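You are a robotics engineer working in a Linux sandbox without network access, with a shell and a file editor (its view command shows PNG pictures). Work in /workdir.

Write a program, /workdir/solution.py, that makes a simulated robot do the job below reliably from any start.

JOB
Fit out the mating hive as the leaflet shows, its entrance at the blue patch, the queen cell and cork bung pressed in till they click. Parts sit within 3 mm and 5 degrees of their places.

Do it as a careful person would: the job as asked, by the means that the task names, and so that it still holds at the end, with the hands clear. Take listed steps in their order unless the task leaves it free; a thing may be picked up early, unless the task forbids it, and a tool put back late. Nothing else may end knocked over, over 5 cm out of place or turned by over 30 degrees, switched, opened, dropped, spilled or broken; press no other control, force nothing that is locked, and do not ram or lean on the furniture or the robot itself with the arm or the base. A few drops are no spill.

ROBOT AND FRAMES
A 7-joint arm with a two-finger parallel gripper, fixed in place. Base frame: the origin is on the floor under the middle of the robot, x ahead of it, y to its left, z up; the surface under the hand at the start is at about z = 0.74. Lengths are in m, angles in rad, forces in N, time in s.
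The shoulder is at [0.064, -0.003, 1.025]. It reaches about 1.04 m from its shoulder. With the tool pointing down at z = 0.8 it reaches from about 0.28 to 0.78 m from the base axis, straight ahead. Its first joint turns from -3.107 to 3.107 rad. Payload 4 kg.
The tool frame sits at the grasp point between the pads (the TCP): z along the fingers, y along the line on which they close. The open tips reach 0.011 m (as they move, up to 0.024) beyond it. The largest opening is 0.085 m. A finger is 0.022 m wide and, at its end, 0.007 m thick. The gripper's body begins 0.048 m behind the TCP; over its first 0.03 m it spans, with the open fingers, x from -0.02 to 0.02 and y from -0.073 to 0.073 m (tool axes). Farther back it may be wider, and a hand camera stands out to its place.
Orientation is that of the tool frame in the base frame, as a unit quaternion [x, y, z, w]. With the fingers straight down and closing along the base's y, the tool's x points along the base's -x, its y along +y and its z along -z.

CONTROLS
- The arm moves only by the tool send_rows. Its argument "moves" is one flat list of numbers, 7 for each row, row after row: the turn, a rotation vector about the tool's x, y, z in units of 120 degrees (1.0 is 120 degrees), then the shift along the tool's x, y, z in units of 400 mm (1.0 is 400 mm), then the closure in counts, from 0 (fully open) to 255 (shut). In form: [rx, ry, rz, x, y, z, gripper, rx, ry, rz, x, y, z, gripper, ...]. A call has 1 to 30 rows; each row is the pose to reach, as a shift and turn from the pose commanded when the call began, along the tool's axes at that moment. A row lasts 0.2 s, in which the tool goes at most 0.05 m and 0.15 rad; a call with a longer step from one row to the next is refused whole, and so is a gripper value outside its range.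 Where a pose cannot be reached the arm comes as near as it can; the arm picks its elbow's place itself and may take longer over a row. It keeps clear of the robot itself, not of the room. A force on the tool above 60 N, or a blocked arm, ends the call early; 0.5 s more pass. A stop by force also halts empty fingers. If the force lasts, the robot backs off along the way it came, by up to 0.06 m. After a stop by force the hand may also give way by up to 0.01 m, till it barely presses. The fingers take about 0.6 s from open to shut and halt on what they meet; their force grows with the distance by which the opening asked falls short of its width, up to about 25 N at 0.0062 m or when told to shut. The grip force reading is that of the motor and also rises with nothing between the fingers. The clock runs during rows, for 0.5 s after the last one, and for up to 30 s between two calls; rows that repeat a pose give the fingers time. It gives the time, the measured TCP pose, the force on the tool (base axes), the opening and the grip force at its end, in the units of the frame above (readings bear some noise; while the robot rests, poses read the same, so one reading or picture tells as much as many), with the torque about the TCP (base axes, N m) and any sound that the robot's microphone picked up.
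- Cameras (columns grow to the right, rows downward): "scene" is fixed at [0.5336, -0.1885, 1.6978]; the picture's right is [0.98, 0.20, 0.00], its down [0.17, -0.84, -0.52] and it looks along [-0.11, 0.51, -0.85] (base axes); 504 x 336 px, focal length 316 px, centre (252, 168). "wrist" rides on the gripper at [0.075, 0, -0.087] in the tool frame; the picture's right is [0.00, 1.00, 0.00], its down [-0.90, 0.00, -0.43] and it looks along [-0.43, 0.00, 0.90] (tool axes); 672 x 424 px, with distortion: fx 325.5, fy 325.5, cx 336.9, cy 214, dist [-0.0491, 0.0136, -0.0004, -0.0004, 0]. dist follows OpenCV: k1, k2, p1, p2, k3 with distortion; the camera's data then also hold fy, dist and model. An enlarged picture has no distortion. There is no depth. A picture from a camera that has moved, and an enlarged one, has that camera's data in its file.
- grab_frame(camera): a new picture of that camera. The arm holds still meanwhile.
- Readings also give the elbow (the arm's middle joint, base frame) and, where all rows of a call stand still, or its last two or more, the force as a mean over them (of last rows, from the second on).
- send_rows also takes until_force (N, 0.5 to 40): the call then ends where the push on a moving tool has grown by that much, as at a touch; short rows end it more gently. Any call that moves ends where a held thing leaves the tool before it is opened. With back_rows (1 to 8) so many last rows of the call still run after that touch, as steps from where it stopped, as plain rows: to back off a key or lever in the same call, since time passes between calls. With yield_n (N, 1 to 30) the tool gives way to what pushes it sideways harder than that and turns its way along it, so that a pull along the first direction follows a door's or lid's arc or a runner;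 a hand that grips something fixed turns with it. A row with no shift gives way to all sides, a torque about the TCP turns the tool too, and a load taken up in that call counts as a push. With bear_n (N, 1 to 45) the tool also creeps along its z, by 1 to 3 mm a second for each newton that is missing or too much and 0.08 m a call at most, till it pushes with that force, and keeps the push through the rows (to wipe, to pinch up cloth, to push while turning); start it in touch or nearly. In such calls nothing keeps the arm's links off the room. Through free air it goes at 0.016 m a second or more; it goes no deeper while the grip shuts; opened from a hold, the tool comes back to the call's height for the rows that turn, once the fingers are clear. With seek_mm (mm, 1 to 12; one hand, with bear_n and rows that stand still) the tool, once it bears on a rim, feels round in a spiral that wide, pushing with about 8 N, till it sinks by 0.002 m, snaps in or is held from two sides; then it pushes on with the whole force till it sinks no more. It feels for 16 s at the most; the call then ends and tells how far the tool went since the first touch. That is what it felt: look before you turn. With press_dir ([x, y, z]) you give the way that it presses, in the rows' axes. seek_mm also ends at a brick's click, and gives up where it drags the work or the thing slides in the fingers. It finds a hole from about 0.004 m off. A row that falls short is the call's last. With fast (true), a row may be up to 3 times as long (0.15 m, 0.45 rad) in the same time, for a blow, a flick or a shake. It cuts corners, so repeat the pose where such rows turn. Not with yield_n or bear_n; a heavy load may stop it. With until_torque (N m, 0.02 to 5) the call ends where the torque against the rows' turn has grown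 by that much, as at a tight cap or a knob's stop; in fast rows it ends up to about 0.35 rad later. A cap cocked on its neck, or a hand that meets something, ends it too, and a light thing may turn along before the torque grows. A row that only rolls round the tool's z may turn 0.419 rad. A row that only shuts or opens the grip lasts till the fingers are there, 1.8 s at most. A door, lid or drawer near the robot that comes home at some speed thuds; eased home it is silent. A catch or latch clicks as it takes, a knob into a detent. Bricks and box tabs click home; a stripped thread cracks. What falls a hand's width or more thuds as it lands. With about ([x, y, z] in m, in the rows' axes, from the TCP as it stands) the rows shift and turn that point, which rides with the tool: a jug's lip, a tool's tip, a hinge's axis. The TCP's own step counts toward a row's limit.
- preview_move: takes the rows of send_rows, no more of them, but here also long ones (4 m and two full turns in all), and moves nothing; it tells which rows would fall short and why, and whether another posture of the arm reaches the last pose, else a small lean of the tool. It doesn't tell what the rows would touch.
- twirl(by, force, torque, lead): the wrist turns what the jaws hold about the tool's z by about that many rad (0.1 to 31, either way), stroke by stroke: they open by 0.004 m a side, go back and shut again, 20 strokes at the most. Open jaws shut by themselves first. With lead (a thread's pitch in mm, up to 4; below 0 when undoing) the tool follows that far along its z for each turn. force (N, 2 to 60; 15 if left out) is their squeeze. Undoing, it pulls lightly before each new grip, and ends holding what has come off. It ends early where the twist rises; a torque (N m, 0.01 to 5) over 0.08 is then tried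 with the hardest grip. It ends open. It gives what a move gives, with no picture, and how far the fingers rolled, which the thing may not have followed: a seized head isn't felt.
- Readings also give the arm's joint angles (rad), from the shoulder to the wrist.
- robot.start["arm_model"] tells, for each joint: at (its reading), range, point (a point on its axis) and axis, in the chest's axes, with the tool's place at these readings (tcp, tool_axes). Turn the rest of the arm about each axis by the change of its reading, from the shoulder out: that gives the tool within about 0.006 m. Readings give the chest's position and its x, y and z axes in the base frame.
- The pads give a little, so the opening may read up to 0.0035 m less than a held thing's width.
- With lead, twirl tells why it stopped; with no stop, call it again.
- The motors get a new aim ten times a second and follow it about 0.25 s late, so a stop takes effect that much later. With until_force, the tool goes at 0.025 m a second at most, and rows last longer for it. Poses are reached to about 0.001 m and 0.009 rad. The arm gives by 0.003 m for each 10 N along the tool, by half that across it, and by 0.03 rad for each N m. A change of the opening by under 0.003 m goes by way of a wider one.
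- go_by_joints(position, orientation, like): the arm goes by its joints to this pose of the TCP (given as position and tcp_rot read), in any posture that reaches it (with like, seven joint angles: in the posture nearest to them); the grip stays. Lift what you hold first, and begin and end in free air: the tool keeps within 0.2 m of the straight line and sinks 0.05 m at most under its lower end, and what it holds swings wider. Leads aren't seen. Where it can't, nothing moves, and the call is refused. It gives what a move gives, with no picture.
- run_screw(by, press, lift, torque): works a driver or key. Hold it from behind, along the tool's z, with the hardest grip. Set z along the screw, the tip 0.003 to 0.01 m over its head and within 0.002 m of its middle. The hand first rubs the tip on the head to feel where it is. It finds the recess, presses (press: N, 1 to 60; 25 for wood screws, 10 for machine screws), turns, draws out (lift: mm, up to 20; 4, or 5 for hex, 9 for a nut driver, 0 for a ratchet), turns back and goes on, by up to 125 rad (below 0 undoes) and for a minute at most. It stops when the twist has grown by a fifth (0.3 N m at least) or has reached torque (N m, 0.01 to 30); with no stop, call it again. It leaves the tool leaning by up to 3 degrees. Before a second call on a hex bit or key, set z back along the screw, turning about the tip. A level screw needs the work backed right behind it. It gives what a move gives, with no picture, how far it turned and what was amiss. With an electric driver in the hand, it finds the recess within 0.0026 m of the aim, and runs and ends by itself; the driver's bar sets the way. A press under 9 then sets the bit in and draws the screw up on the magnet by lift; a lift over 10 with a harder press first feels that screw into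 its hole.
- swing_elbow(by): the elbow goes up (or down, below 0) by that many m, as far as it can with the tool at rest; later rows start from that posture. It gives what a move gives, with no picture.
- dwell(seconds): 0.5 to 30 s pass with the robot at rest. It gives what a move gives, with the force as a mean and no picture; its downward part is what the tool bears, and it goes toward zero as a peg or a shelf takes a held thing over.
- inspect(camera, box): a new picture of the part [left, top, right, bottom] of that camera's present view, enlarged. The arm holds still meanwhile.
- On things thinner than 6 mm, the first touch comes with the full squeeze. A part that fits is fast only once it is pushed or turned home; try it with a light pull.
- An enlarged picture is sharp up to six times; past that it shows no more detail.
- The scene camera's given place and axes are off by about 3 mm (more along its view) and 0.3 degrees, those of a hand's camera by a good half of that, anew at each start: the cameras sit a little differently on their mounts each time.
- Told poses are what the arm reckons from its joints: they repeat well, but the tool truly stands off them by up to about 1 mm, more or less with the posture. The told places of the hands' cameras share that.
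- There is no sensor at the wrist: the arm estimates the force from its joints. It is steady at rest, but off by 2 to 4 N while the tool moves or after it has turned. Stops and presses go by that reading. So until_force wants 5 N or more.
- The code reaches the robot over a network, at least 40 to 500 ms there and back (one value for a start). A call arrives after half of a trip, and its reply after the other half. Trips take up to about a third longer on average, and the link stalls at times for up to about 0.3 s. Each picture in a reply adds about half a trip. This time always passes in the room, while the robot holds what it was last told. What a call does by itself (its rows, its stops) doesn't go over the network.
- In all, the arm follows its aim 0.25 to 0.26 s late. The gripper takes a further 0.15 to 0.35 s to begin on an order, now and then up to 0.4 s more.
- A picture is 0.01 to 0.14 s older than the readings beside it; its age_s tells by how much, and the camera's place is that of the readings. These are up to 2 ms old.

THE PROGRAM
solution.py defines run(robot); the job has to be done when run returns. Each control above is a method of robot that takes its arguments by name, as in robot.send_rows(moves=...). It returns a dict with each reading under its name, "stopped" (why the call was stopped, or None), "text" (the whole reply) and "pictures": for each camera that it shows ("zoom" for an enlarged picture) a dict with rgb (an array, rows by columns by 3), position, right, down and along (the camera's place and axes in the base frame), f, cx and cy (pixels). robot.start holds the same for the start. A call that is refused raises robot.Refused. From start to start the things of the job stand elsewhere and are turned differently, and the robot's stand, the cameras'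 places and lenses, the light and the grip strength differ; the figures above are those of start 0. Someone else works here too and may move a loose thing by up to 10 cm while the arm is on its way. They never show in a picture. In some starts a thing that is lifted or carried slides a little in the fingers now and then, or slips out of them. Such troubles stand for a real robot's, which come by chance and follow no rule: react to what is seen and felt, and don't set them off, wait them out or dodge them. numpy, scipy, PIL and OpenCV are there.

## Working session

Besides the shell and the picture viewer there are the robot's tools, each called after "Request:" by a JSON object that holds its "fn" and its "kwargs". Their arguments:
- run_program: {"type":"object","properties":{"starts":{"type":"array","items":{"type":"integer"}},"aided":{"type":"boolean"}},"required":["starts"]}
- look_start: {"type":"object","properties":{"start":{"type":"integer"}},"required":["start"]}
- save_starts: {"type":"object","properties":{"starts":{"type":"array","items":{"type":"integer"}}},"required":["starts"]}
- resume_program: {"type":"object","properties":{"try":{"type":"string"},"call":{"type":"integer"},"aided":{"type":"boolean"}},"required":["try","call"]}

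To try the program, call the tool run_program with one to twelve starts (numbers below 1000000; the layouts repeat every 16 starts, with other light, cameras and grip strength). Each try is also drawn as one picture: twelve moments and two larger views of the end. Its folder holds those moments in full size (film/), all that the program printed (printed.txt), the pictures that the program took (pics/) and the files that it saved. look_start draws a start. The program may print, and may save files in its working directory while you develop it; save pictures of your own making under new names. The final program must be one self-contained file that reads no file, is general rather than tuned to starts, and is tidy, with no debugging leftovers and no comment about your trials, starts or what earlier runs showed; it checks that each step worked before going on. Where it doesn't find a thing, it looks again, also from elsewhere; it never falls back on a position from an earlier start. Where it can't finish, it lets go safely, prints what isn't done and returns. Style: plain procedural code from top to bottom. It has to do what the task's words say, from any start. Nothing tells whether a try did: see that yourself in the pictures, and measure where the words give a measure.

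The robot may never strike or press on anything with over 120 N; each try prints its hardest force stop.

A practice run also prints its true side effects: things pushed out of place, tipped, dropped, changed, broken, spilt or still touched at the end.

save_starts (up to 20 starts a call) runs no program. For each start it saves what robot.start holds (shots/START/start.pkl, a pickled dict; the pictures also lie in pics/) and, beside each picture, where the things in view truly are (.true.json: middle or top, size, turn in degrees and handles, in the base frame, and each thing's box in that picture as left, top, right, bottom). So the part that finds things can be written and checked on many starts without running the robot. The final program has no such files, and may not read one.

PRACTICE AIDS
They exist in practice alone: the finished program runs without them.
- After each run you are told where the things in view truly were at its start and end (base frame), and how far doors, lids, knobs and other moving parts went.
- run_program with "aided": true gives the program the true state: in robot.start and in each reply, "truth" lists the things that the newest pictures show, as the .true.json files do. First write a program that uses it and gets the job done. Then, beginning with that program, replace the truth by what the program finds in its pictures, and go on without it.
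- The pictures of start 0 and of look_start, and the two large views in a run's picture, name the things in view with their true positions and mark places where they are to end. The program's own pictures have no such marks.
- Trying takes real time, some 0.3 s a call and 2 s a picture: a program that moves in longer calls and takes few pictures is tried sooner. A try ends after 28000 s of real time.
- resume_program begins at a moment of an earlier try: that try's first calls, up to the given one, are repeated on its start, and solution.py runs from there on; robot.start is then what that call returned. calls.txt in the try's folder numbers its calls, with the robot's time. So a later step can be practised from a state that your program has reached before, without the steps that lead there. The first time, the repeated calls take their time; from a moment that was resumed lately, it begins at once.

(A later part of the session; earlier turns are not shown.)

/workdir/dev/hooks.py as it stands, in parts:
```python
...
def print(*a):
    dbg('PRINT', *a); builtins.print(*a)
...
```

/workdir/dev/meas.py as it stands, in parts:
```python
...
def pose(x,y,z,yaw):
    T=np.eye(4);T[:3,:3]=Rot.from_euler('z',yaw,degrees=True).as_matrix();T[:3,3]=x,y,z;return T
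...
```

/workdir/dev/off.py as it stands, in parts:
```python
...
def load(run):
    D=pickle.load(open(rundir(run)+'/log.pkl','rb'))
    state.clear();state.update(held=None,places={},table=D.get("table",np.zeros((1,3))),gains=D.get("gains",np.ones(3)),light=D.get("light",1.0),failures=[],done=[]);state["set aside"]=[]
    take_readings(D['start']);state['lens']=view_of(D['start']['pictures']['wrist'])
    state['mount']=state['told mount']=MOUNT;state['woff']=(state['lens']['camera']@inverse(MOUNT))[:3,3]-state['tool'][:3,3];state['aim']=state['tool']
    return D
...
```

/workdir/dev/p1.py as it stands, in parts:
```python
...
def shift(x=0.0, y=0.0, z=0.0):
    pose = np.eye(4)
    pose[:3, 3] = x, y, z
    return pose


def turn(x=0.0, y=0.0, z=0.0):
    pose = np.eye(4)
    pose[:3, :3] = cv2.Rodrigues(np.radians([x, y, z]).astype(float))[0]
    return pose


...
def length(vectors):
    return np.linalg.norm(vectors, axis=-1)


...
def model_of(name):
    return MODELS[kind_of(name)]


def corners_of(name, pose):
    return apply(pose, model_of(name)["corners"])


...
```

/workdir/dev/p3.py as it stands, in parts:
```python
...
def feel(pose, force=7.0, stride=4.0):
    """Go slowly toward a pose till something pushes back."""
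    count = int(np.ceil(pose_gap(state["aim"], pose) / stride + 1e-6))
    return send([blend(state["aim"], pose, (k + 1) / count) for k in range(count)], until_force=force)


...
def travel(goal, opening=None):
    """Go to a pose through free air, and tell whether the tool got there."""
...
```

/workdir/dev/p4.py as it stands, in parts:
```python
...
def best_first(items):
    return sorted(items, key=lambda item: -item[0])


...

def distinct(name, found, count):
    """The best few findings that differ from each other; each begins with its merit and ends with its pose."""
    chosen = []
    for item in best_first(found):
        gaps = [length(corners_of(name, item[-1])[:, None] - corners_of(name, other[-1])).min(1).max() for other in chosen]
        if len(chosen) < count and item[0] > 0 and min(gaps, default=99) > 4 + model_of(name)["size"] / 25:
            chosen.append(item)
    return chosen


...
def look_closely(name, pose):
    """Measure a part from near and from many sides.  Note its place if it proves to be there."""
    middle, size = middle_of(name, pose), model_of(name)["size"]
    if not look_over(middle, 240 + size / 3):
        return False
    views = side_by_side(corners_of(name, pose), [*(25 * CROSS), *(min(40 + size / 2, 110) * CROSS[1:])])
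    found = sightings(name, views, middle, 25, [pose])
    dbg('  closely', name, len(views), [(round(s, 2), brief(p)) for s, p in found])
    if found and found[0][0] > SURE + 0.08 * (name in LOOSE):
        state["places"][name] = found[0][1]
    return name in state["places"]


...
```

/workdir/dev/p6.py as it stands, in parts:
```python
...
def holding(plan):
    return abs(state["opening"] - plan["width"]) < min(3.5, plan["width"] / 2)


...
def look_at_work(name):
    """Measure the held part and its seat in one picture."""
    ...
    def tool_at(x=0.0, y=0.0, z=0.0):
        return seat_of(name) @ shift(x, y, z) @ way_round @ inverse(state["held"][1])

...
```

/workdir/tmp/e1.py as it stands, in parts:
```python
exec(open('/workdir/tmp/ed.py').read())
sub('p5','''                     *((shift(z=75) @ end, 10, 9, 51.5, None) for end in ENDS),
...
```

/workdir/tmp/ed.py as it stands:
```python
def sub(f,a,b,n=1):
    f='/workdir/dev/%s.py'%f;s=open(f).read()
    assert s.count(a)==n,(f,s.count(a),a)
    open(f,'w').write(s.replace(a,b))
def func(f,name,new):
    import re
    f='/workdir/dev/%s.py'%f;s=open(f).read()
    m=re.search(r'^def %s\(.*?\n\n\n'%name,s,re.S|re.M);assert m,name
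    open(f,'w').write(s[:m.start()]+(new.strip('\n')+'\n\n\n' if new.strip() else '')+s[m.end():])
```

```bash
cd /workdir; cat dev/p6.py; cat dev/hooks.py dev/e10.py dev/e12.py; cat tmp/res.py
```

```text
# ---------------------------------------------------------------- taking and putting

def above(pose, height):
    """The pose lifted by a height, or by as much of it as the arm reaches."""
    while height > 0 and posture(shift(z=height) @ pose) is None:
        height -= 5
    return shift(z=max(height, 0)) @ pose


def home_in(goal, heights, way=UP, point=(0, 0, 0)):
    """Near a pose in steps, and learn on the way how far the arm keeps a point of the tool off its aim there."""
    for height in heights:
        lag = apply(state["aim"], point) - apply(state["tool"], point)
        state["lag"] = 0.6 * state["lag"] + 0.4 * lag.clip(-1.2, 1.2)
        stopped = move(shift(*(state["lag"] + height * way)) @ goal, stride=12.0, rest=1, until_force=10)
        if stopped:
            return stopped
    return None


def feel_round():
    """Bear lightly on a rim and feel round till the held part sinks in.  Gives how far it sank."""
    top = state["tool"][2, 3]
    send([state["aim"]] * 2, bear_n=8, seek_mm=3, press_dir=(-state["aim"][2, :3]).tolist())
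    state["aim"] = state["tool"]
    return top - state["tool"][2, 3]


def holding(plan):
    return abs(state["opening"] - plan["width"]) < min(3.5, plan["width"] / 2)


def all_in_place():
    """Tell whether the loose parts near the hand are where they were, and find those again that are not."""
    view, places, calm = snap(), state["places"], True
    for name, pose in [item for item in places.items() if item[0] in SEATS and item[0] not in (*RACK, "gate", *state["done"])]:
        near = length(apply(pose, skin_of(name))[:, :2] - view["tool"][:2, 3]).min() < 170
        if near and colour_share(name, pose, [view])[1] > 0.5:
            score, seen = relocate(name, pose, view, 120)
            dbg('  wide', name, round(score, 2), round(length(middle_of(name, seen) - middle_of(name, pose)), 1))
            if score < 0.3 or length(middle_of(name, seen) - middle_of(name, pose)) > 6:
                calm &= find_again(name, [pose]) and length(middle_of(name, places[name]) - middle_of(name, pose)) < 4
    return calm


def take(plan):
    """Pick a part up, and tell whether the fingers hold it."""
    name, pose = plan["name"], plan["source"]
    goal = pose @ plan["pose"]
    skin, way = apply(goal, hand_model(plan["opening"])["skin"]), way_out(name, goal)
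    over = min((corners_of(name, pose) @ way).max() - (skin @ way).min(), 45)
    hover = shift(*((over + 14) * way)) @ goal
    if not (travel(above(hover, max(46, TABLE + 116 - over - skin[:, 2].min())), 85 if way[2] > 0.7 else plan["opening"])):
        state["failures"].append(goal)
        return False
    if not all_in_place():
        return False
    grip(plan["opening"])
    if not travel(hover):
        state["failures"].append(goal)
        return False
    score, seen = relocate(name, pose, snap(corners_of(name, pose), 20), 60)
    dbg(' seen', name, brief(inverse(pose) @ seen), round(score, 2), 'joints', np.degrees(state["joints"]).round())
    if score < SURE or length(middle_of(name, seen) - middle_of(name, pose)) > 5:
        move(above(hover, 85))
        if find_again(name, [pose]) and length(middle_of(name, state["places"][name]) - middle_of(name, pose)) < 4:
            state["failures"].append(goal)
        return False
    state["places"][name], goal = seen, seen @ plan["pose"]
    stopped = home_in(goal, [over + 8, over + 4], way) or feel(shift(*state["lag"]) @ goal)
    dbg(' down', stopped, brief(inverse(goal) @ state["tool"]), state["force"])
    if not stopped or pose_gap(goal, state["tool"]) < 3:
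        grip(plan["width"] - 3.5 if name == "cell" and plan["width"] > 30 else 0)
        dbg(' shut', state["opening"], state["reply"]["grip_force"], brief(inverse(goal) @ state["tool"]), state["force"])
        if holding(plan):
            state["held"] = (name, inverse(plan["pose"]))
            del state["places"][name]
            stopped = feel(shift(*(35 * (seen[:3, 2] if seen[2, 2] > 0.99 else UP))) @ state["aim"], force=25, stride=5)
            dbg(' lifted', stopped, state["opening"], state["force"])
            return True
        grip(plan["opening"])
    state["failures"].append(goal)
    move(shift(*((over + 30) * way)) @ goal)
    return False


def look_in_hand(view):
    """Measure how the part lies in the fingers; it may have slid down or swung there."""
    name, in_hand = state["held"]
    pose, tool = view["tool"] @ in_hand, view["tool"]
    pivot, found = upright(tool @ shift(z=15)), []
    slides = [shift(z=-down) for down in (0, 3, 6, 9, 13)]
    swings = [shift(z=-down) @ slip for down in (1, 6) for k in range(-18, 19, 6) for slip in (turn(y=k), shift(k))]
    for slips, spread, doubt in ((slides, (0.8, 0.3, 1.5, 1, 1.2, 0.5), 0.0), (swings, (2, 0.3, 3, 1, 3, 0.5), 0.12)):
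        if not found or best_first(found)[0][0] < 0.62:
            for slip in slips:
                seen, score, _ = fit(name, pivot @ slip @ inverse(pivot) @ pose, [view], spread, pivot)
                score *= min(1.0, colours_on(name, seen, view)[1] / 0.25)
                found.append((score - doubt - 0.003 * pose_gap(pose, seen), seen))
    score, seen = best_first(found)[0]
    dbg(' in hand', name, brief(inverse(pose) @ seen), round(score, 2), len(found))
    if score > 0.8 * SURE and colours_on(name, pose, view)[1] > 0.2:
        state["held"] = (name, inverse(tool) @ seen)
    return score


def look_at_work(name):
    """Measure the held part and its seat in one picture."""
    base = SEATS[name][0]
    view = snap(np.concatenate([corners_of(name, state["tool"] @ state["held"][1]), corners_of(name, seat_of(name))]), 25)
    look_in_hand(view)
    view["screens"].append((model_of(name), view["tool"] @ state["held"][1], 1.0))
    pose, support, _ = fit(base, state["places"][base], [view], (1, 1, 0.3, 0.05, 0.05, 0.3))
    dbg(' base', base, brief(inverse(state["places"][base]) @ pose), round(support, 2), 'joints', np.degrees(state["joints"]).round())
    if support > SURE and name not in ("crown", "roof"):
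        change = pose @ inverse(state["places"][base])
        for part in ("crown",) if base == "crown" else ("floor", *state["done"]):
            state["places"][part] = change @ state["places"][part]


def let_go(plan):
    """Open the fingers a little, note where the part is left, and draw the hand away."""
    name, in_hand = state["held"]
    move(shift(z=state["tool"][2, 3] - state["aim"][2, 3]) @ state["aim"])
    state["held"], state["places"][name] = None, state["tool"] @ in_hand
    grip(plan["width"] + (10 if hand_room(state["tool"], plan["width"] + 10, name) > 2 else 4))
    feel(shift(*(28 * way_out(name, state["aim"]))) @ state["aim"], force=12, stride=5)
    move(above(state["aim"], 35))


def insert(plan):
    """Carry the held part to its seat and ease it in.  Tells whether it went in, and leaves the fingers shut."""
    name, entry = plan["name"], SEATS[plan["name"]][2]
    way_round, hangs = inverse(seat_of(name)) @ plan["target"], kind_of(name) == "frame"

    def tool_at(x=0.0, y=0.0, z=0.0):
        return seat_of(name) @ shift(x, y, z) @ way_round @ inverse(state["held"][1])

    def is_in(height):
        slack = 8.0 if name in ("gate", "excluder", "tub", "fondant") else 4.5 if hangs else 2.5
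        return state["tool"][2, 3] < tool_at(z=height + slack)[2, 3] or name in ROUND and state["clicked"]

    def lower(x, y, height):
        for z, stride in ((max(entry - 8, height), 1.5), (height + 3, 4.0), (height or -12, 1.0)):
            if tool_at(z=z)[2, 3] < state["aim"][2, 3] and feel(shift(*state["lag"]) @ tool_at(x, y, z), stride=stride):
                return True
        return False

    aside = 2.5 if name in RACK else 1.2
    for attempt, (x, y) in enumerate(((0, 0), (0, 0), (0, aside), (0, -aside), (1.2, 0), (-1.2, 0))):
        for off_wall, height in ((-8, 115), (-8, entry + 14)) if name == "gate" else ((0, entry + 18),):
            if not (holding(plan) and travel(tool_at(0, off_wall, height))):
                return False
            look_at_work(name)
        height = putting_cost(name, tool_at(), plan["width"])[1].get("height", plan["height"])
        leading = apply(inverse(tool_at()) @ seat_of(name), (0, 0, 70 if hangs else 0))
        state["clicked"] = False
        stopped = (not holding(plan) or home_in(tool_at(x, y), entry + np.array([10, 7, 4.5, 2.5]), point=leading)
                   or lower(x, y, height))
        dbg(' inserted', str(stopped)[:50], height, brief(inverse(tool_at()) @ state["tool"]), state["force"], state["clicked"])
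        if not holding(plan):
            return False
        if not is_in(height) or hangs and stopped:
            look_in_hand(snap(corners_of(name, state["tool"] @ state["held"][1]), 25))
        if not is_in(height) and (not hangs or attempt > 3):
            if feel_round() > 20:
                lower(0, 0, height)
            dbg(' felt round', brief(inverse(tool_at()) @ state["tool"]), state["force"], state["clicked"])
        if is_in(height) and not (hangs and stopped and height > 6 and attempt < 4):
            return holding(plan)
        feel(shift(z=tool_at(z=entry + 14)[2, 3] - state["aim"][2, 3]) @ state["aim"], force=25)
    return False


def set_down(plan):
    """Carry the held part to its patch of the table and lower it till it rests there."""
    name = plan["name"]
    if not (holding(plan) and travel(shift(z=20) @ plan["target"] @ inverse(state["held"][1]))):
        return False
    look_in_hand(snap(corners_of(name, state["tool"] @ state["held"][1]), 25))
    goal = plan["target"] @ inverse(state["held"][1])
    if not feel(shift(z=4) @ goal):
        feel(shift(z=-4) @ goal, force=6, stride=1)
    dbg(' set down', brief(inverse(goal) @ state["tool"]), state["force"])
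    return holding(plan)


def fondant_in_tub(view):
    """The fondant's pose in the tub, with a score; there only its top shows, brighter than all round it."""
    rims = [rim_of(15.2 + more, 42.2 + more, 80) for more in (-0.7, 0.7)]
    poses = [seat_of("fondant") @ shift(x, y) @ turn(z=yaw)
             for x in np.arange(-7.2, 7.3, 0.4) for y in np.arange(-8, 8.1, 0.4) for yaw in np.arange(-6.4, 6.5, 0.8)]
    inner, outer = (np.log(10 + sample(view["rgb"], project(view, np.array([apply(pose, rim) for pose in poses]))[0]).mean(2))
                    for rim in rims)
    scores = np.tanh((inner - outer) / 0.25).mean(1)
    return scores.max() - 0.15, poses[scores.argmax()]


def seen_in_seat(name):
    """The pose in which pictures show a part in or near its seat, from a second side if need be; or None."""
    seat, base = seat_of(name), "floor" if name in ("crown", "roof") else SEATS[name][0]
    middle, front = middle_of(name, seat), -state["places"]["floor"][:3, 1]
    spread = np.array([1, 1, 1, 0.5, 0.1 if kind_of(name) == "frame" else 0.5, 0.5])
    grip(85)
    near = name != "gate" and length(apply(inverse(state["tool"]), middle) - (0, 0, 110)) < 110
    for direction in (None if near else UP + 0.4 * front * (name == "gate"), UP + 0.6 * front):
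        if direction is None or look_over(middle, 230 + model_of(name)["size"] / 3, direction):
            toward_feeder = np.sign(state["aim"][:3, 1] @ state["places"]["floor"][:3, 0])
            views = side_by_side(corners_of(name, seat), [(0, 0), (60 * toward_feeder, 0)][:1 if name in LOOSE else 2])
            pose, support, _ = fit(base, state["places"][base], views, (1.5, 1.5, 1, 0.05, 0.05, 0.3))
            dbg('  steady', base, brief(inverse(state["places"][base]) @ pose), round(support, 2), len(views))
            for view in views if support > SURE else ():
                view["camera"] = state["places"][base] @ inverse(pose) @ view["camera"]
            if name == "fondant":
                score, pose = fondant_in_tub(views[0])
            else:
                score, pose = best_first((support - doubt, pose) for slack, doubt in ((1.2, 0), (5, 0.1))
                                         for pose, support, _ in [fit(name, seat, views, slack * spread)])[0]
            dbg('SEATED', name, brief(inverse(seat) @ pose), [round(float(score), 2)], colour_share(name, pose, views))
            if score > 0.8 * SURE and (off_seat(name, pose) < 3 or name in LOOSE and abs(pose[2, 3] - seat[2, 3]) < 3):
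                return pose
    return None


def off_seat(name, pose):
    """How far a part is from its seat; 5 degrees count as 3.5 mm."""
    seat = seat_of(name)
    return max(length(middle_of(name, pose) - middle_of(name, seat)),
               0.7 * min(length(rotation_of(inverse(seat @ spin) @ pose)) for spin in spins_of(name)))


def tips_over(name, pose, height, opening):
    """Bring the finger tips over a part's middle.  Gives the tool's pose with the tips at a height on it, or None."""
    tool = min((pose @ spin @ shift(z=height + tip_reach(opening)) @ DOWN for spin in spins_of(name)),
               key=lambda tool: strain(tool, 30))
    return tool if travel(shift(z=30) @ tool, opening) and not home_in(tool, (24, 20)) else None


def centre_tub():
    """Spread the fingers in the tub, and sweep them to where its long walls belong."""
    seat = seat_of("tub")
    tool = tips_over("tub", seat, 85, 76)
    if tool is not None and not feel(shift(*state["lag"]) @ tool):
        for opening in (76, 85):
            grip(opening)
            for x in (-11, 10.5, 0):
                feel(shift(*(state["lag"] + x * seat[:3, 0])) @ tool, force=12, stride=3)
    move(above(state["aim"], 80))


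def bear_on(name, pose, force):
    """Press on a part's top with the shut fingers, and draw it along to the middle of its seat."""
    tool = tips_over(name, pose, model_of(name)["high"][2], 0)
    if tool is not None and (feel(shift(z=3) @ tool) or feel(shift(z=-8) @ tool, force=6, stride=1)):
        way = (seat_of(name) - pose)[:2, 3] * (name in LOOSE)
        send([shift(*(share * way)) @ state["aim"] for share in np.linspace(-1, 1.1, 14).clip(0)], bear_n=force)
        state["aim"] = state["tool"]
    move(above(state["aim"], 80))


def settle(name):
    """Tell whether a part sits in its seat.  Loose fits are eased to its middle, and plugs pressed till they click."""
    state["places"][name] = seat_of(name)
    for attempt in range(5):
        tub = seen_in_seat("tub") if name == "fondant" else None
        pose = seen_in_seat(name)
        if pose is None:
            return False
        state["places"][name], tub = blend(seat_of(name), pose, 0.5), pose if name == "tub" else tub
        if attempt < 4 and tub is not None and off_seat("tub", tub) > 1.4 + 0.3 * attempt:
            centre_tub()
        elif attempt < 4 and name == "fondant" and off_seat(name, pose) > 1.4 + 0.2 * attempt:
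            bear_on(name, pose, 20)
        elif attempt < 2 and name in ROUND and not state["clicked"]:
            bear_on(name, pose, 20 + 15 * attempt)
        else:
            return off_seat(name, pose) < 3 or name in LOOSE


def install(name):
    """Get a part into its seat, and tell whether it sits there."""
    places = state["places"]
    state["failures"] = []
    find_leaflet()
    for _ in range(14):
        if name not in places and not find_again(name, [seat_of(name)]):
            return False
        if off_seat(name, places[name]) < (10 if name in LOOSE else 3.5):
            pose = places[name]
            if settle(name):
                return True
            places[name] = pose
        plan = plan_for(name)
        dbg('PLAN', name, plan and {k: (brief(v) if np.ndim(v) else v) for k, v in plan.items()})
        if plan is None:
            return False
        if not take(plan):
            continue
        part, state["clicked"] = plan["name"], False
        arrived = insert(plan) if plan.get("seated") else set_down(plan)
        if not arrived and holding(plan):
            state["failures"].append(plan["target"] @ plan["pose"])
            if not set_down(dict(plan, target=plan["source"])) and holding(plan):
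                feel(shift(z=-200) @ state["aim"])
        pose = state["tool"] @ state["held"][1]
        if holding(plan):
            let_go(plan)
        else:
            dbg('LOST', part, brief(pose), 'hive', brief(inverse(places["floor"]) @ pose), 'from', brief(inverse(plan["source"]) @ pose))
            state["held"] = None
            move(above(state["aim"], 60))
        if plan.get("seated") and (arrived or name == "fondant") and settle(name):
            return True
        state["set aside"] += [part] if arrived and part != name else []
        if not find_again(part, [pose, plan["source"], plan["target"]]):
            return False
    return False


def run(robot):
    state.clear()
    state.update({"robot": robot, "held": None, "mount": MOUNT, "lag": np.zeros(3), "clicked": False, "done": [], "set aside": [],
                  "places": {"robot": shift(*SHOULDER[:2], TABLE)}, "table": np.zeros((1, 3)), "gains": np.ones(3), "light": 1.0})
    take_readings(robot.start)
    state.update(aim=state["tool"], closure=255 * max(0.0, 1 - state["opening"] / 85),
                 lens=view_of(robot.start["pictures"]["wrist"]))
    move(shift(z=max(0, 1100 - state["aim"][2, 3])) @ state["aim"], 45)
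    go_by_joints(from_polar((polar(state["aim"])[0], 430, 1130, 0, 0, 0)))
    if find_floor():
        survey()
        for name in SEATS:
            if name == "crown":
                settle("fondant")
            if not install(name):
                break
            state["done"].append(name)
    move(above(state["aim"], 80))
    missing = [name for name in SEATS if name not in state["done"]]
    print("Not fitted: " + ", ".join(missing) if missing else "The hive is fitted out.")


# ---- development hooks
import pickle, builtins, traceback
LOG = []
TRUTH = {}
class Spy:
    def __init__(s, robot): s.r = robot; s.start = robot.start; s.Refused = robot.Refused; s.n = 0; s.last = None
    def __getattr__(s, k):
        def call(**kw):
            s.n += 1
            try: r = getattr(s.r, k)(**kw); s.last = r
            except s.Refused as e:
                s.n -= 1; dbg('REFUSED', k, e); raise
            if 'clock' in r: TRUTH['clock'] = r['clock']
            if r.get('truth'): TRUTH['now'] = r['truth']
            extra = [l for l in r['text'].split('\n') if l.split(':')[0] not in ('clock','position','tcp_rot','wrist_force','torque','opening','grip_force','joint angles','elbow','chest position','chest axes',"joints allow a turn about the tool's z of")]
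            extra = [l for l in extra if 'as much as was asked' not in l and 'mean' not in l[:40]]
            if extra and k not in ('inspect', 'grab_frame'): dbg('   >>', k, extra)
            return r
        return call
def dbg(*a):
    with open('dev.txt', 'a') as f: builtins.print('[%s %.0fs p%d]' % (getattr(state.get('robot'), 'n', ''), TRUTH.get('clock', 0), len(LOG) - 1), *a, file=f)
def print(*a):
    dbg('PRINT', *a); builtins.print(*a)
_snap = snap
def snap(*a, **k):
    v = _snap(*a, **k); r = state['robot'].last
    import sys
    LOG.append(dict(new=1, n=state['robot'].n, picture=dict(r['pictures']['zoom'], rgb=None, jpg=cv2.imencode('.jpg', r['pictures']['zoom']['rgb'], [cv2.IMWRITE_JPEG_QUALITY, 98, cv2.IMWRITE_JPEG_SAMPLING_FACTOR, cv2.IMWRITE_JPEG_SAMPLING_FACTOR_444])[1]), clock=TRUTH.get('clock'), truth=r.get('truth'), tool=v['tool'], mount=state['mount'], opening=state['opening'],
                    places=dict(state['places']), done=list(state['done']), held=state['held'], by=sys._getframe(1).f_code.co_name, fits=[]))
    v['id'] = len(LOG) - 1
    if False:
        n = state['held'][0]
        enlarged('scene', view_of(state['robot'].start['pictures']['scene']), np.r_[corners_of(n, v['tool'] @ state['held'][1]), corners_of(n, seat_of(n))], 25)
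        z = state['robot'].last['pictures']['zoom']
        LOG[-1]['scene'] = dict(z, rgb=None, jpg=cv2.imencode('.jpg', z['rgb'], [cv2.IMWRITE_JPEG_QUALITY, 98, cv2.IMWRITE_JPEG_SAMPLING_FACTOR, cv2.IMWRITE_JPEG_SAMPLING_FACTOR_444])[1]); LOG[-1]['elbow'] = state['reply']['elbow']
    return v
_fit = fit
def fit(name, pose, views, spread, pivot=None, screens=None):
    out = _fit(name, pose, views, spread, pivot, screens)
    if LOG: LOG[-1]['fits'].append(dict(name=name, start=pose, views=[v.get('id') for v in views], spread=spread, pivot=pivot, pose=out[0], support=out[1]))
    return out
def brief(T): return '%s %s' % (np.round(T[:3, 3], 1), np.round(rotation_of(T), 2))
_run = run
def run(robot):
    np.set_printoptions(suppress=True, precision=2, linewidth=200)
    try: _run(Spy(robot))
    except Exception: builtins.print(traceback.format_exc())
    finally:
        import resource; u = resource.getrusage(0); dbg('USAGE', u.ru_maxrss // 1024, 'MB', round(u.ru_utime), 's cpu')
        pickle.dump(dict(log=LOG, start=dict(robot.start), places=state.get('places'), mount=state.get('mount'), gains=state.get('gains'), light=state.get('light'), table=state.get('table')), open('log.pkl', 'wb'))
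def report(tag):
    P = state["places"]; seat = seat_of("tub")
    travel(viewpoint(middle_of("tub", seat), 230), 85)
    v = snap(corners_of("tub", seat), 20)
    P["tub"], s1, _ = fit("tub", seat, [v], (3, 3, 0.3, 0.2, 0.2, 2))
    P["fondant"], s2, _ = fit("fondant", seat @ shift(z=3), [v], (3, 3, 0.3, 0.2, 0.2, 2))
    tr = [(t['name'][:4], (apply(inverse(seat), np.array(t['centre']) * 1000)[:2]).round(1)) for t in state['robot'].last['truth'] if t['name'] in ('feeder tub', 'fondant block')]
    print(tag, 'tub', brief(inverse(seat) @ P["tub"]), round(s1, 2), 'fondant', brief(inverse(seat) @ P["fondant"]), round(s2, 2), tr)
def upright(seat):
    return min((seat @ turn(z=yaw) @ DOWN for yaw in (0, 180)), key=lambda pose: strain(pose, 30))
def square():
    seat = seat_of("tub")
    tool = shift(z=84.5 + tip_reach(76)) @ upright(seat)
    travel(shift(z=25) @ tool, 76)
    print(feel(tool), state["force"])
    for opening in (76, 85):
        grip(opening)
        for x in (11, -11, 0):
            print(' ', feel(shift(*(x * seat[:3, 0])) @ tool, force=12), state["force"], brief(inverse(tool) @ state["tool"]))
    move(shift(z=40) @ tool)
def drag(dx, dy, n):
    seat = seat_of("tub")
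    tool = shift(z=83 + tip_reach(0)) @ upright(seat)
    travel(shift(z=25) @ tool, 0)
    feel(shift(z=2) @ tool)
    print(feel(shift(z=-4) @ tool, force=6, stride=1), state["force"], brief(inverse(tool) @ state["tool"]))
    a = state["aim"]
    print(send([a] * 3 + [shift(*(seat[:3, :2] @ (dx, dy) * s)) @ a for s in np.linspace(0, 1, 6)], bear_n=n), state["force"], brief(inverse(tool) @ state["tool"]))
    state["aim"] = state["tool"]
    move(shift(z=40) @ state["aim"])
def run(robot):
    resume(robot)
    report('first')
    drag(0, -3, 12); report('drag')
    square(); report('square')
    drag(0, -6, 20); report('drag')
    square(); report('square')
    drag(5, 0, 20); report('drag')
    square(); report('square')
# induced drops with real recovery
DROP = {'armed': None, 'rng': None}
P_DROP = dict(grille=.4, body=.25, gate=.5, excluder=.3, tub=.5, fondant=.5, frame=.3, crown=.4, cell=.5, bung=.5, roof=.3)
_send = send
def send(poses, **options):
    if DROP['armed'] is not None and state["held"] and not options:
        k = DROP['armed']
        if k >= len(poses) - 1:
            DROP['armed'] = max(0, k - len(poses)); return _send(poses, **options)
        DROP['armed'] = None
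        moves = []; poses = (poses + poses[-1:] * 3)[:min(k, 26) + 3]
        for i, pose in enumerate(poses):
            step = inverse(state["aim"]) @ pose
            moves += [*(rotation_of(step) / 120), *(step[:3, 3] / 400), state["closure"] if i < len(poses) - 3 else max(0, 255 * (1 - (state["opening"] + 5) / 85))]
        order("send_rows", moves=[float(v) for v in moves])
        state["aim"] = poses[-1] if not state["reply"]["stopped"] else state["tool"]
        dbg('INDUCED', state["held"][0], k)
        grip(0)
        return "lost"
    return _send(poses, **options)
_install = install
def install(name):
    if DROP['rng'] is None: DROP['rng'] = np.random.default_rng(int(state["robot"].start["pictures"]["wrist"]["rgb"].sum()))
    armed = DROP['rng'].random() < P_DROP[kind_of(name)]
    DROP['armed'] = int(DROP['rng'].integers(0, 20)) if armed else None
    ok = _install(name)
    dbg('RESULT', name, 'dropped' if armed and DROP['armed'] is None else 'plain', ok)
    if not ok: DROP.setdefault('bad', []).append(name)
    return ok or name in ('grille', 'gate', 'cell', 'bung') or kind_of(name) in ('excluder', 'fondant', 'frame') and (
        name not in state["places"] or abs(apply(inverse(state["places"]["body"]), middle_of(name, state["places"][name]))[:2] / (150, 90)).max() > 1)
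"""res.py RUN call done-list [seat:names]: dev/st.py with resume(robot) restoring the state logged at that call"""
exec(open('/workdir/dev/off.py').read())
D=load(sys.argv[1]);n=int(sys.argv[2]);e=[e for e in D['log'] if e['n']<=n][-1]
import base64
done=[d for d in sys.argv[3].split(',') if d] if len(sys.argv)>3 else e['done']
first=[x for x in D['log'] if 'grille' in x['places']][0]['places']
table=ConvexHull(np.concatenate([corners_of(t,p)[:,:2] for t,p in first.items() if t!='robot'])).equations
S=dict(places={k:v.tolist() for k,v in e['places'].items()},mount=e['mount'].tolist(),done=done,table=table.tolist(),held=e['held'] and (e['held'][0],e['held'][1].tolist()))
open('dev/st.py','w').write('''
def resume(robot):
    S = %r
    state.clear()
    state.update({"robot": robot, "held": S['held'] and (S['held'][0], np.array(S['held'][1])), "mount": np.array(S['mount']), "lag": np.zeros(3), "done": S['done'], "set aside": [], "failures": [], "clicked": False,
                  "places": {k: np.array(v) for k, v in S['places'].items()}, "table": np.array(S['table']), "gains": np.ones(3)})
    take_readings(robot.dwell(seconds=0.5))
    state.update(aim=state["tool"], closure=255 if S['held'] else 255 * max(0.0, 1 - state["opening"] / 85), lens=view_of(robot.grab_frame(camera="wrist")["pictures"]["wrist"]))
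    return state["places"]
'''%S)
```

```bash
cd /workdir; cat tmp/cl.py; cat dev/off.py; cat tmp/ed.py; cat tmp/sum.sh tmp/part.sh; cat tmp/final.py
```

```text
exec(open('/workdir/dev/off.py').read())
import re
EV=[]
for r in sorted(glob.glob('runs/02[45679]_*')+glob.glob('runs/0[3-9]*')):
    if not os.path.exists(r+'/log.pkl'): continue
    lines=[l for l in open(r+'/dev.txt') if ' closely ' in l]
    if not lines: continue
    D=load(r)
    for l in lines[:25]:
        m=re.match(r'\[\d+ \d+s p(\d+)\] +closely (\D+?(?: \d)?) (\d) \[',l);i,n,k=int(m[1]),m[2],int(m[3])
        F=[(float(a),shift(*map(float,b.split()))@turn(*map(float,c.split()))) for a,b,c in re.findall(r"\(([\d.]+)\), '\[(.*?)\] \[(.*?)\]'",l)]
        if not F: continue
        es=D['log'][i-k+1:i+1]
        tr=[np.array(t['centre'])*1000 for e in es for t in e['truth'] or [] if TN.get(t['name'])==kind_of(n)]
        err=min([length(c-middle_of(n,F[0][1])) for c in tr],default=99)-5*(n=='body')
        EV.append(dict(run=r,i=i,name=n,found=F,err=err,es=[{k:v for k,v in e.items() if k!='fits'} for e in es],gains=state['gains'],tr=tr))
pickle.dump(EV,open('tmp/cl.pkl','wb'))
for ok in(1,0):
    L=sorted([e for e in EV if (e['err']<4)==ok],key=lambda e:e['found'][0][0]*(1 if ok else -1))
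    print(ok,len(L),'; '.join('%.2f %s %s:%d e%.0f'%(e['found'][0][0],e['name'],e['run'][5:].replace('start',''),e['i'],e['err']) for e in L[:24]))
"""offline helpers"""
import sys,pickle,numpy as np,cv2,time,os,glob
os.chdir('/workdir')
np.set_printoptions(suppress=True,precision=2,linewidth=200)
for _f in sorted(glob.glob('dev/p[0-9].py')): exec(compile(open(_f).read(),_f,'exec'))
TN={'hive body':'body','floor grille':'grille','feeder tub':'tub','comb frame':'frame','fondant block':'fondant','entrance gate':'gate','crown board':'crown','hive roof':'roof','queen excluder':'excluder','queen cell':'cell','cork bung':'bung','leaflet':'leaflet'}
def rundir(run):
    if isinstance(run,int): return sorted(glob.glob('runs/%03d_*'%run))[0]
    return run if run.startswith('runs') else 'runs/'+run
def load(run):
    D=pickle.load(open(rundir(run)+'/log.pkl','rb'))
    state.clear();state.update(held=None,places={},table=D.get("table",np.zeros((1,3))),gains=D.get("gains",np.ones(3)),light=D.get("light",1.0),failures=[],done=[]);state["set aside"]=[]
    take_readings(D['start']);state['lens']=view_of(D['start']['pictures']['wrist'])
    state['mount']=state['told mount']=MOUNT;state['woff']=(state['lens']['camera']@inverse(MOUNT))[:3,3]-state['tool'][:3,3];state['aim']=state['tool']
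    return D
def V(e,mount=None):
    if e['picture']['rgb'] is None: e['picture']['rgb']=cv2.imdecode(e['picture']['jpg'],1)
    v=view_of(e['picture']);v['tool']=e['tool'] if 'new' in e else shift(*-state['woff'])@v['camera']@inverse(MOUNT);v['camera']=v['tool']@(e['mount'] if mount is None else mount)
    v['screens']=[(hand_model(e['opening'])['fingers'],v['tool'],1.0)];v['raw']=e['picture']['rgb'];return v
def brief(T): return '%s %s'%(np.round(T[:3,3],2),np.round(rotation_of(T),2))
def bright(im,g=.75): return ((np.clip(im,0,255)/255.)**g*255).astype(np.uint8)
def dots(im,px,col=(0,255,255),r=10,k=1):
    for q in px:
        q=(q+.5)*k-.5
        if abs(q).max()<5000: cv2.circle(im,(int(q[0]*16),int(q[1]*16)),r,col,-1,cv2.LINE_AA,4)
    return im
def draw(v,items,k=1,screens=None):
    im=bright(v.get('raw',v['rgb']))
    if k!=1: im=cv2.resize(im,None,fx=k,fy=k,interpolation=cv2.INTER_CUBIC)
    im=np.ascontiguousarray(im)
    cols=[(0,255,255),(255,0,255),(0,255,0),(255,0,0),(80,80,255)]
    for i,(n,p) in enumerate(items):
        dots(im,project(v,visible_dots(n,p,v,screens_for(n) if screens is None else screens)[0])[0],cols[i%5],k=k)
    return im
def mont(ims,n):
    w=max(i.shape[1] for i in ims);h=max(i.shape[0] for i in ims)
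    W=np.zeros((h*((len(ims)+n-1)//n),w*n,3),np.uint8)
    for k,i in enumerate(ims): W[h*(k//n):h*(k//n)+i.shape[0],w*(k%n):w*(k%n)+i.shape[1]]=i
    return W
def save(im,n='tmp/a.png'): cv2.imwrite(n,np.ascontiguousarray(im[...,::-1]))
def label(im,t,y=14): 
    im=np.ascontiguousarray(im);cv2.putText(im,t,(4,y),0,.5,(0,0,0),3);cv2.putText(im,t,(4,y),0,.5,(255,255,0),1);return im
SURV=sorted(glob.glob('runs/009_*'))+sorted(glob.glob('runs/010_*'))
def rect(v,T,z,xr,yr,s=4,axis=2,step=10,g=.7):
    xs=np.arange(xr[0],xr[1],1/s);ys=np.arange(yr[1],yr[0],-1/s);X,Y=np.meshgrid(xs,ys)
    L=[X,Y];L.insert(axis,X*0+z)
    q=project(v,apply(T,np.stack(L,-1)))[0].astype(np.float32)
    im=bright(cv2.remap(v['raw'],q[...,0],q[...,1],cv2.INTER_CUBIC),g)
    for x in range(int(np.ceil(xr[0]/step))*step,xr[1],step):
        cv2.putText(im,str(x),(int((x-xr[0])*s)-10,10),0,.35,(0,255,255))
        for y in range(int(np.ceil(yr[0]/step))*step,yr[1],step):
            cv2.circle(im,(int((x-xr[0])*s),int((yr[1]-y)*s)),1,(0,255,255),-1)
            cv2.putText(im,str(y),(0,int((yr[1]-y)*s)+3),0,.35,(0,255,255))
    return im
def true_pose(t):
    k=TN[t['name']];c=np.array(t['centre'])*1000
    if k=='body': return shift(*c)@turn(z=t['yaw'])@shift(0,5,-50)
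    return shift(*c)@turn(z=t['yaw'])@turn(y=t.get('tilt',0) if k=='cell' else 0)@shift(0,0,-MODELS[k]['middle'][2])
def true_places(entries):
    T={};fr={}
    for e in entries:
        for t in e['truth'] or []:
            if t['name'] not in TN: continue
            if TN[t['name']]=='frame': fr[round(t['centre'][1]*100)]=true_pose(t)
            else: T[TN[t['name']]]=true_pose(t)
    for i,k in enumerate(sorted(fr,reverse=True)): T['frame %d'%(i+1)]=fr[k]
    return T
def edge_report(name,obs,edges,reach=2.0,axes=None):
    """obs = [(view,pose,screens)]; for each edge: 3D offset (model frame) of the strongest image edge"""
    for a,b in np.array(edges,float).reshape(-1,2,3):
        P0,W0=dotted([(a,b)],max(1.0,length(b-a)/20));A=[];r=[]
        for v,T,scr in obs:
            P=apply(T,P0);W=W0@T[:3,:3].T;eye=v['camera'][:3,3]
            q,d=project(v,P);ok=in_frame(v,q,8)&~hidden(eye,P,[(model_of(name),T,-.4)]+v['screens']+scr)
            if ok.sum()<3: continue
            P,W,q,d=P[ok],W[ok],q[ok],d[ok];t=unit(project(v,P+.1*W)[0]-q);n=t[:,::-1]*[1,-1]
            sc=v['focal']/d.mean();Lp=max(reach*sc,2.5);s=np.arange(-Lp-1,Lp+1.01,.25)
            pr=sum(sample(v['rgb'],q[:,None]+n[:,None]*s[None,:,None]+t[:,None]*k) for k in(-3,-1.5,0,1.5,3))/5
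            G=length(pr[:,6:]-pr[:,:-6]).mean(0);s=s[3:-3];j=G.argmax()
            if j in(0,len(s)-1) or G[j]<3: continue
            w=np.maximum(G-.7*G[j],0)*(abs(s-s[j])<2);o=(w*s).sum()/w.sum()
            J=np.array([((project(v,P+.1*T[:3,k])[0]-q)*n).sum(1).mean()*10 for k in range(3)])
            A.append(J/sc);r.append(o/sc)
        if not A: print(a,b,'unseen');continue
        A=np.array(A);r=np.array(r);w=np.ones(len(r))
        if axes is not None: A=A*axes
        for _ in range(8):
            x=np.linalg.solve(A.T@(A*w[:,None])+.01*np.eye(3),A.T@(w*r));w=1/(1+((A@x-r)/.25)**2)
        print(a,b,'n',len(r),'offset',x,'res %.2f'%np.median(abs(A@x-r)))
dbg=lambda *a:None
def sub(f,a,b,n=1):
    f='/workdir/dev/%s.py'%f;s=open(f).read()
    assert s.count(a)==n,(f,s.count(a),a)
    open(f,'w').write(s.replace(a,b))
def func(f,name,new):
    import re
    f='/workdir/dev/%s.py'%f;s=open(f).read()
    m=re.search(r'^def %s\(.*?\n\n\n'%name,s,re.S|re.M);assert m,name
    open(f,'w').write(s[:m.start()]+(new.strip('\n')+'\n\n\n' if new.strip() else '')+s[m.end():])
#!/bin/bash
cd /workdir; export OMP_NUM_THREADS=1; T=${T:-2.2} python3 tmp/final.py runs/$1_*; grep -H "FIND AGAIN\|LOST\|UNWIND\|felt round" runs/$1_*/dev.txt | sed -E 's/runs.[0-9]+_start//;s/.dev.txt//;s/\[[0-9]+ [0-9]+s (p[0-9]+)\]/\1/;s/FIND AGAIN/find/' | cut -d'[' -f1 | tr -s ' ' | tr '\n' ';'
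#!/bin/bash
# part.sh RUN name : log of that part's install
python3 - "$1" "$2" <<'PY' | sed 's/np.float64//g; s/stopped in row .*changed by/touch/; s/  */ /g; s/\[ /[/g; s/ \]/]/g' | grep -v -e " down None" -e "lifted None" -e ' wide ' -e ' leaflet ' -e ' base ' -e ' steady ' -e elbow | cut -c1-${W:-200}
import sys,re
L=open('/workdir/runs/%s/dev.txt'%sys.argv[1]).read().split('\n');n=sys.argv[2]
I=[i for i,l in enumerate(L) if 'PLAN '+n+' ' in l]
b=next((i for i,l in enumerate(L) if i>I[-1] and ('PLAN ' in l or 'RESULT' in l)),len(L)-1)
for l in L[I[0]:b+1]:
    if 'PLAN' in l: l=re.sub(r"'(source|target)': '[^']*', ",'',l).replace("'",'');l=re.sub(r'(\d\.\d)\d+',r'\1',l)
    if 'sighted' in l or 'closely' in l or 'LOST' in l or 'FIND' in l: l=re.sub(r"'[^']*'|\[[-\d. ]+\]",lambda m:re.sub(r'\.\d*','',m.group(0)),l).replace("'",'')
    print(l)
PY
"""final.py RUNS: last true place of each part against its seat (hive frame)"""
exec(open('/workdir/dev/off.py').read())
for run in sys.argv[1:]:
    D=load(run);L=D['log'];first=true_places(L[:24]);fl=next(e for e in L if 'grille' in e['places'])['places']['floor']
    R=turn(z=heading(D['places']['floor'][:3,0]))
    h=shift(*np.mean([(shift(*first['frame %d'%(k+1)][:3,3])@R@shift(-195-40*k,0,22))[:3,3] for k in range(5)],0))@R
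    if length(h[:3,3]-fl[:3,3])>8: h=fl
    W=turn(z=round(heading(h[:3,0])/45)*45+90);q=(inverse(W)@h)[:3,3];h=W@shift(round((q[0]-5)/25)*25+5,round((q[1]-30)/25)*25+30,770)@turn(z=-90)
    P={'floor':h};out=run[4:]+': floor est %s'%(inverse(h)@D['places']['floor'])[:2,3].round(1)
    for n,(b,p,_) in SEATS.items():
        P[n]=P[b]@p;m=middle_of(n,P[n]);c=None
        for e in L[::-1]:
            ts=[t for t in e['truth'] or [] if TN.get(t['name'])==kind_of(n)]
            if kind_of(n)=='frame': ts=[t for t in ts if length(np.array(t['centre'])*1000-m)<16]
            if ts: c=ts[0];break
        if c is None: out+=' %s ?'%n;continue
        d=(np.array(c['centre'])*1000-m)@h[:3,:3];y=(c['yaw']-heading(h[:3,0])+90)%180-90
        if length(d)>float(os.environ.get('T',1.8)) or c['tilt']>2 or n not in ROUND and abs(y)>2 or n in os.environ.get('A','').split(','): out+=' %s%s'%(n,d.round(1))+(' y%.0f t%d'%(y,c['tilt']) if c['tilt'] or abs(y)>1 and n not in ROUND else '')
    print(out)
```

```bash
cd /workdir; export OMP_NUM_THREADS=1 OPENBLAS_NUM_THREADS=1; cat > tmp/cl2.py <<'E'
exec(open('/workdir/dev/off.py').read())
import re
EV=pickle.load(open('tmp/cl.pkl','rb'))
rows=[]
for e in EV:
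    L=open(e['run']+'/dev.txt').read().split('\n')
    k=next(j for j,l in enumerate(L) if ' closely ' in l and 'p%d]'%e['i'] in l)
    S=[]
    for l in L[k-1::-1]:
        if 'FIND AGAIN' in l: break
        if ' sighted ' in l:
            S+=[(float(a),shift(*map(float,b.split()))@turn(*map(float,c.split()))) for a,b,c in re.findall(r"\(([\d.]+)\), '\[(.*?)\] \[(.*?)\]'",l)]
    n=e['name'];p=e['found'][0][1]
    g=min([(length(corners_of(n,p)[:,None]-corners_of(n,q)).min(1).max(),s) for s,q in S],default=(99,0))
    rows.append((e['err']<4,e['found'][0][0],n,e['run'][5:].replace('start',''),e['i'],e['err'],g))
for ok in (1,0):
    print('OK' if ok else 'BAD')
    for r in sorted([r for r in rows if r[0]==ok],key=lambda r:r[1]*(1 if ok else -1))[:26]: print('  %.2f %s %s:%d e%.0f gap %.0f wide %.2f'%(*r[1:6],*r[6]))
E
python3 tmp/cl2.py
```

```text
OK
  0.16 frame 2 025_114:246 e1 gap 8 wide 0.40
  0.17 frame 2 025_114:180 e1 gap 1 wide 0.48
  0.19 frame 2 025_114:194 e1 gap 1 wide 0.44
  0.20 frame 2 025_114:145 e1 gap 2 wide 0.44
  0.23 crown 025_114:100 e1 gap 1 wide 0.20
  0.30 frame 2 025_114:131 e1 gap 88 wide 0.35
  0.34 frame 2 029_156:119 e2 gap 1 wide 0.48
  0.36 frame 2 029_156:160 e1 gap 1 wide 0.41
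  0.38 frame 4 029_159:110 e1 gap 5 wide 0.50
  0.40 frame 2 029_156:105 e1 gap 1 wide 0.48
  0.42 frame 4 029_159:96 e1 gap 5 wide 0.58
  0.44 grille 026_127:36 e2 gap 5 wide 0.47
  0.47 fondant 024_105:118 e3 gap 14 wide 0.41
  0.47 frame 3 024_96:159 e2 gap 1 wide 0.64
  0.47 grille 026_127:50 e2 gap 4 wide 0.47
  0.49 gate 024_104:160 e1 gap 1 wide 0.78
  0.49 frame 4 029_159:124 e1 gap 4 wide 0.50
  0.51 excluder 024_101:83 e1 gap 1 wide 0.56
  0.51 gate 024_104:262 e1 gap 1 wide 0.78
  0.51 gate 024_96:79 e1 gap 2 wide 0.86
  0.52 frame 4 027_143:87 e1 gap 2 wide 0.72
  0.53 frame 3 024_103:173 e1 gap 68 wide 0.26
  0.53 gate 024_104:143 e2 gap 1 wide 0.82
  0.53 gate 024_104:228 e1 gap 1 wide 0.77
  0.53 body 029_159:39 e-4 gap 1 wide 0.53
  0.54 frame 4 024_100:278 e1 gap 1 wide 0.64
BAD
  0.57 frame 4 027_132:84 e9 gap 10 wide 0.77
  0.51 frame 2 029_156:178 e156 gap 34 wide 0.27
  0.50 grille 029_153:49 e304 gap 41 wide 0.46
  0.42 gate 024_99:81 e5 gap 66 wide 0.23
  0.40 tub 024_102:224 e792 gap 81 wide 0.34
  0.36 tub 024_102:292 e945 gap 26 wide 0.28
  0.35 gate 029_158:96 e810 gap 7 wide 0.38
  0.35 gate 029_158:121 e813 gap 3 wide 0.38
  0.34 frame 2 029_156:133 e24 gap 4 wide 0.48
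  0.34 gate 029_158:108 e808 gap 4 wide 0.55
  0.32 tub 024_102:129 e745 gap 20 wide 0.31
  0.32 tub 024_102:152 e867 gap 66 wide 0.30
  0.32 tub 024_102:247 e782 gap 53 wide 0.47
  0.31 tub 024_102:73 e788 gap 61 wide 0.31
  0.30 tub 024_102:283 e960 gap 51 wide 0.28
  0.30 frame 2 029_156:146 e209 gap 21 wide 0.23
  0.29 tub 024_102:108 e910 gap 9 wide 0.36
  0.29 tub 024_102:116 e911 gap 12 wide 0.39
  0.28 tub 024_102:138 e772 gap 58 wide 0.61
  0.28 tub 024_102:261 e767 gap 4 wide 0.46
  0.27 tub 024_102:270 e776 gap 1 wide 0.44
  0.26 tub 024_102:161 e845 gap 56 wide 0.30
  0.26 tub 024_102:185 e871 gap 10 wide 0.31
  0.25 tub 024_102:171 e931 gap 24 wide 0.33
  0.25 tub 024_102:201 e800 gap 16 wide 0.41
  0.25 tub 024_102:303 e845 gap 1 wide 0.26
```

```bash
cd /workdir; export OMP_NUM_THREADS=1 OPENBLAS_NUM_THREADS=1; cat > tmp/e.py <<'E'
exec(open('/workdir/tmp/ed.py').read())
func('p4','distinct','''
def shape_gap(name, a, b):
    """How far a part's corners at one pose lie from its nearest corners at another."""
    return length(corners_of(name, a)[:, None] - corners_of(name, b)).min(1).max()


def distinct(name, found, count):
    """The best few findings that differ from each other; each begins with its merit and ends with its pose."""
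    chosen, apart = [], 4 + model_of(name)["size"] / 25
    for item in best_first(found):
        if len(chosen) < count and item[0] > 0 and all(shape_gap(name, item[-1], other[-1]) > apart for other in chosen):
            chosen.append(item)
    return chosen
''')
sub('p4','''    """Measure a part from near and from many sides.  Note its place if it proves to be there."""''','''    """Measure a part from near and from many sides.  Note its place if it proves to be there.

    Less proof is asked where that bears out the pose at which it was sighted.
    """''')
sub('p4','''found[0][0] > SURE + 0.08 * (name in LOOSE):''','''found[0][0] > SURE + 0.08 * (name in LOOSE) - 0.1 * (shape_gap(name, pose, found[0][1]) < 6):''')
sub('p6','''        for off_wall, height in ((-8, 115), (-8, entry + 14)) if name == "gate" else ((0, entry + 18),):
            if not (holding(plan) and travel(tool_at(0, off_wall, height))):
                return False
            look_at_work(name)
''','''        if not (holding(plan) and travel(tool_at(0, -35 if name == "gate" else 0, entry + 18))):
            return False
        look_at_work(name)
        if name == "gate" and not feel(tool_at(0, -8, entry + 14)):
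            look_at_work(name)
''')
E
python3 tmp/e.py; sed -i 's/"gains": np.ones(3)})/"gains": np.array(S["gains"]), "light": S["light"]})/; s/S=dict(places=/S=dict(gains=np.array(D.get("gains",np.ones(3))).tolist(),light=float(D.get("light") or 1.0),places=/' tmp/res.py; for r in 156 157 159; do echo == $r; grep -n "LOST\|FIND AGAIN\|PLAN frame.*None" runs/029_start$r/dev.txt | cut -c1-220; done; cat tmp/results.sh
```

```text
== 156
22:[83 169s p22] FIND AGAIN grille [129.9 407.3 739.6] [  0.06  -0.03 127.96]
148:[418 709s p75] LOST frame 2 [537.9 317.7 783.4] [ -0.08  -0.08 -45.08] hive [234.7   1.   13.3] [ 0.04 -0.11  0.19] from [ 0.7  0.6 35.5] [-0.05 -0.22 -0.04]
149:[419 711s p75] FIND AGAIN frame 2 [537.9 317.7 783.4] [ -0.08  -0.08 -45.08]
161:[479 809s p91] LOST frame 2 [442.1 441.4 886.9] [ -0.08  -0.08 -45.08] hive [ 79.3  19.8 116.8] [ 0.04 -0.11  0.19] from [-154.5   19.8  138.7] [ 0.02 -0.06 -0.01]
162:[480 811s p91] FIND AGAIN frame 2 [442.1 441.4 886.9] [ -0.08  -0.08 -45.08]
180:[765 1323s p178] PLAN frame 2 None
== 157
25:[86 188s p22] FIND AGAIN grille [275.9 323.2 739.5] [  0.1    0.03 133.7 ]
145:[414 751s p74] LOST frame 2 [679.1 249.  861.9] [  0.75  -0.08 -44.82] hive [233.4   1.3  92.3] [0.87 0.21 0.16] from [  0.3   2.  114.3] [0.73 0.1  0.13]
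146:[415 753s p74] FIND AGAIN frame 2 [679.1 249.  861.9] [  0.75  -0.08 -44.82]
149:[461 827s p88] PLAN frame 2 None
== 159
42:[124 236s p28] FIND AGAIN body [174.8 719.8 740. ] [ -0.06  -0.12 -59.27]
160:[463 757s p82] LOST frame 4 [457.5 416.7 887.5] [ -0.08   0.08 -44.72] hive [ 58.3  13.4 117.3] [0.04 0.02 0.39] from [-255.8   14.4  139. ] [-0.03 -0.08  0.24]
161:[464 759s p82] FIND AGAIN frame 4 [457.5 416.7 887.5] [ -0.08   0.08 -44.72]
170:[601 969s p124] PLAN frame 4 None
#!/bin/bash
for d in runs/$1_*; do echo -n "${d##*start}: "; grep RESULT $d/dev.txt | grep -v 'plain True' | sed 's/.*RESULT //; s/dropped //; s/True/ok/' | tr '\n' ';'; echo " natural: $(grep -c 'left the tool' $d/dev.txt)"; done
```

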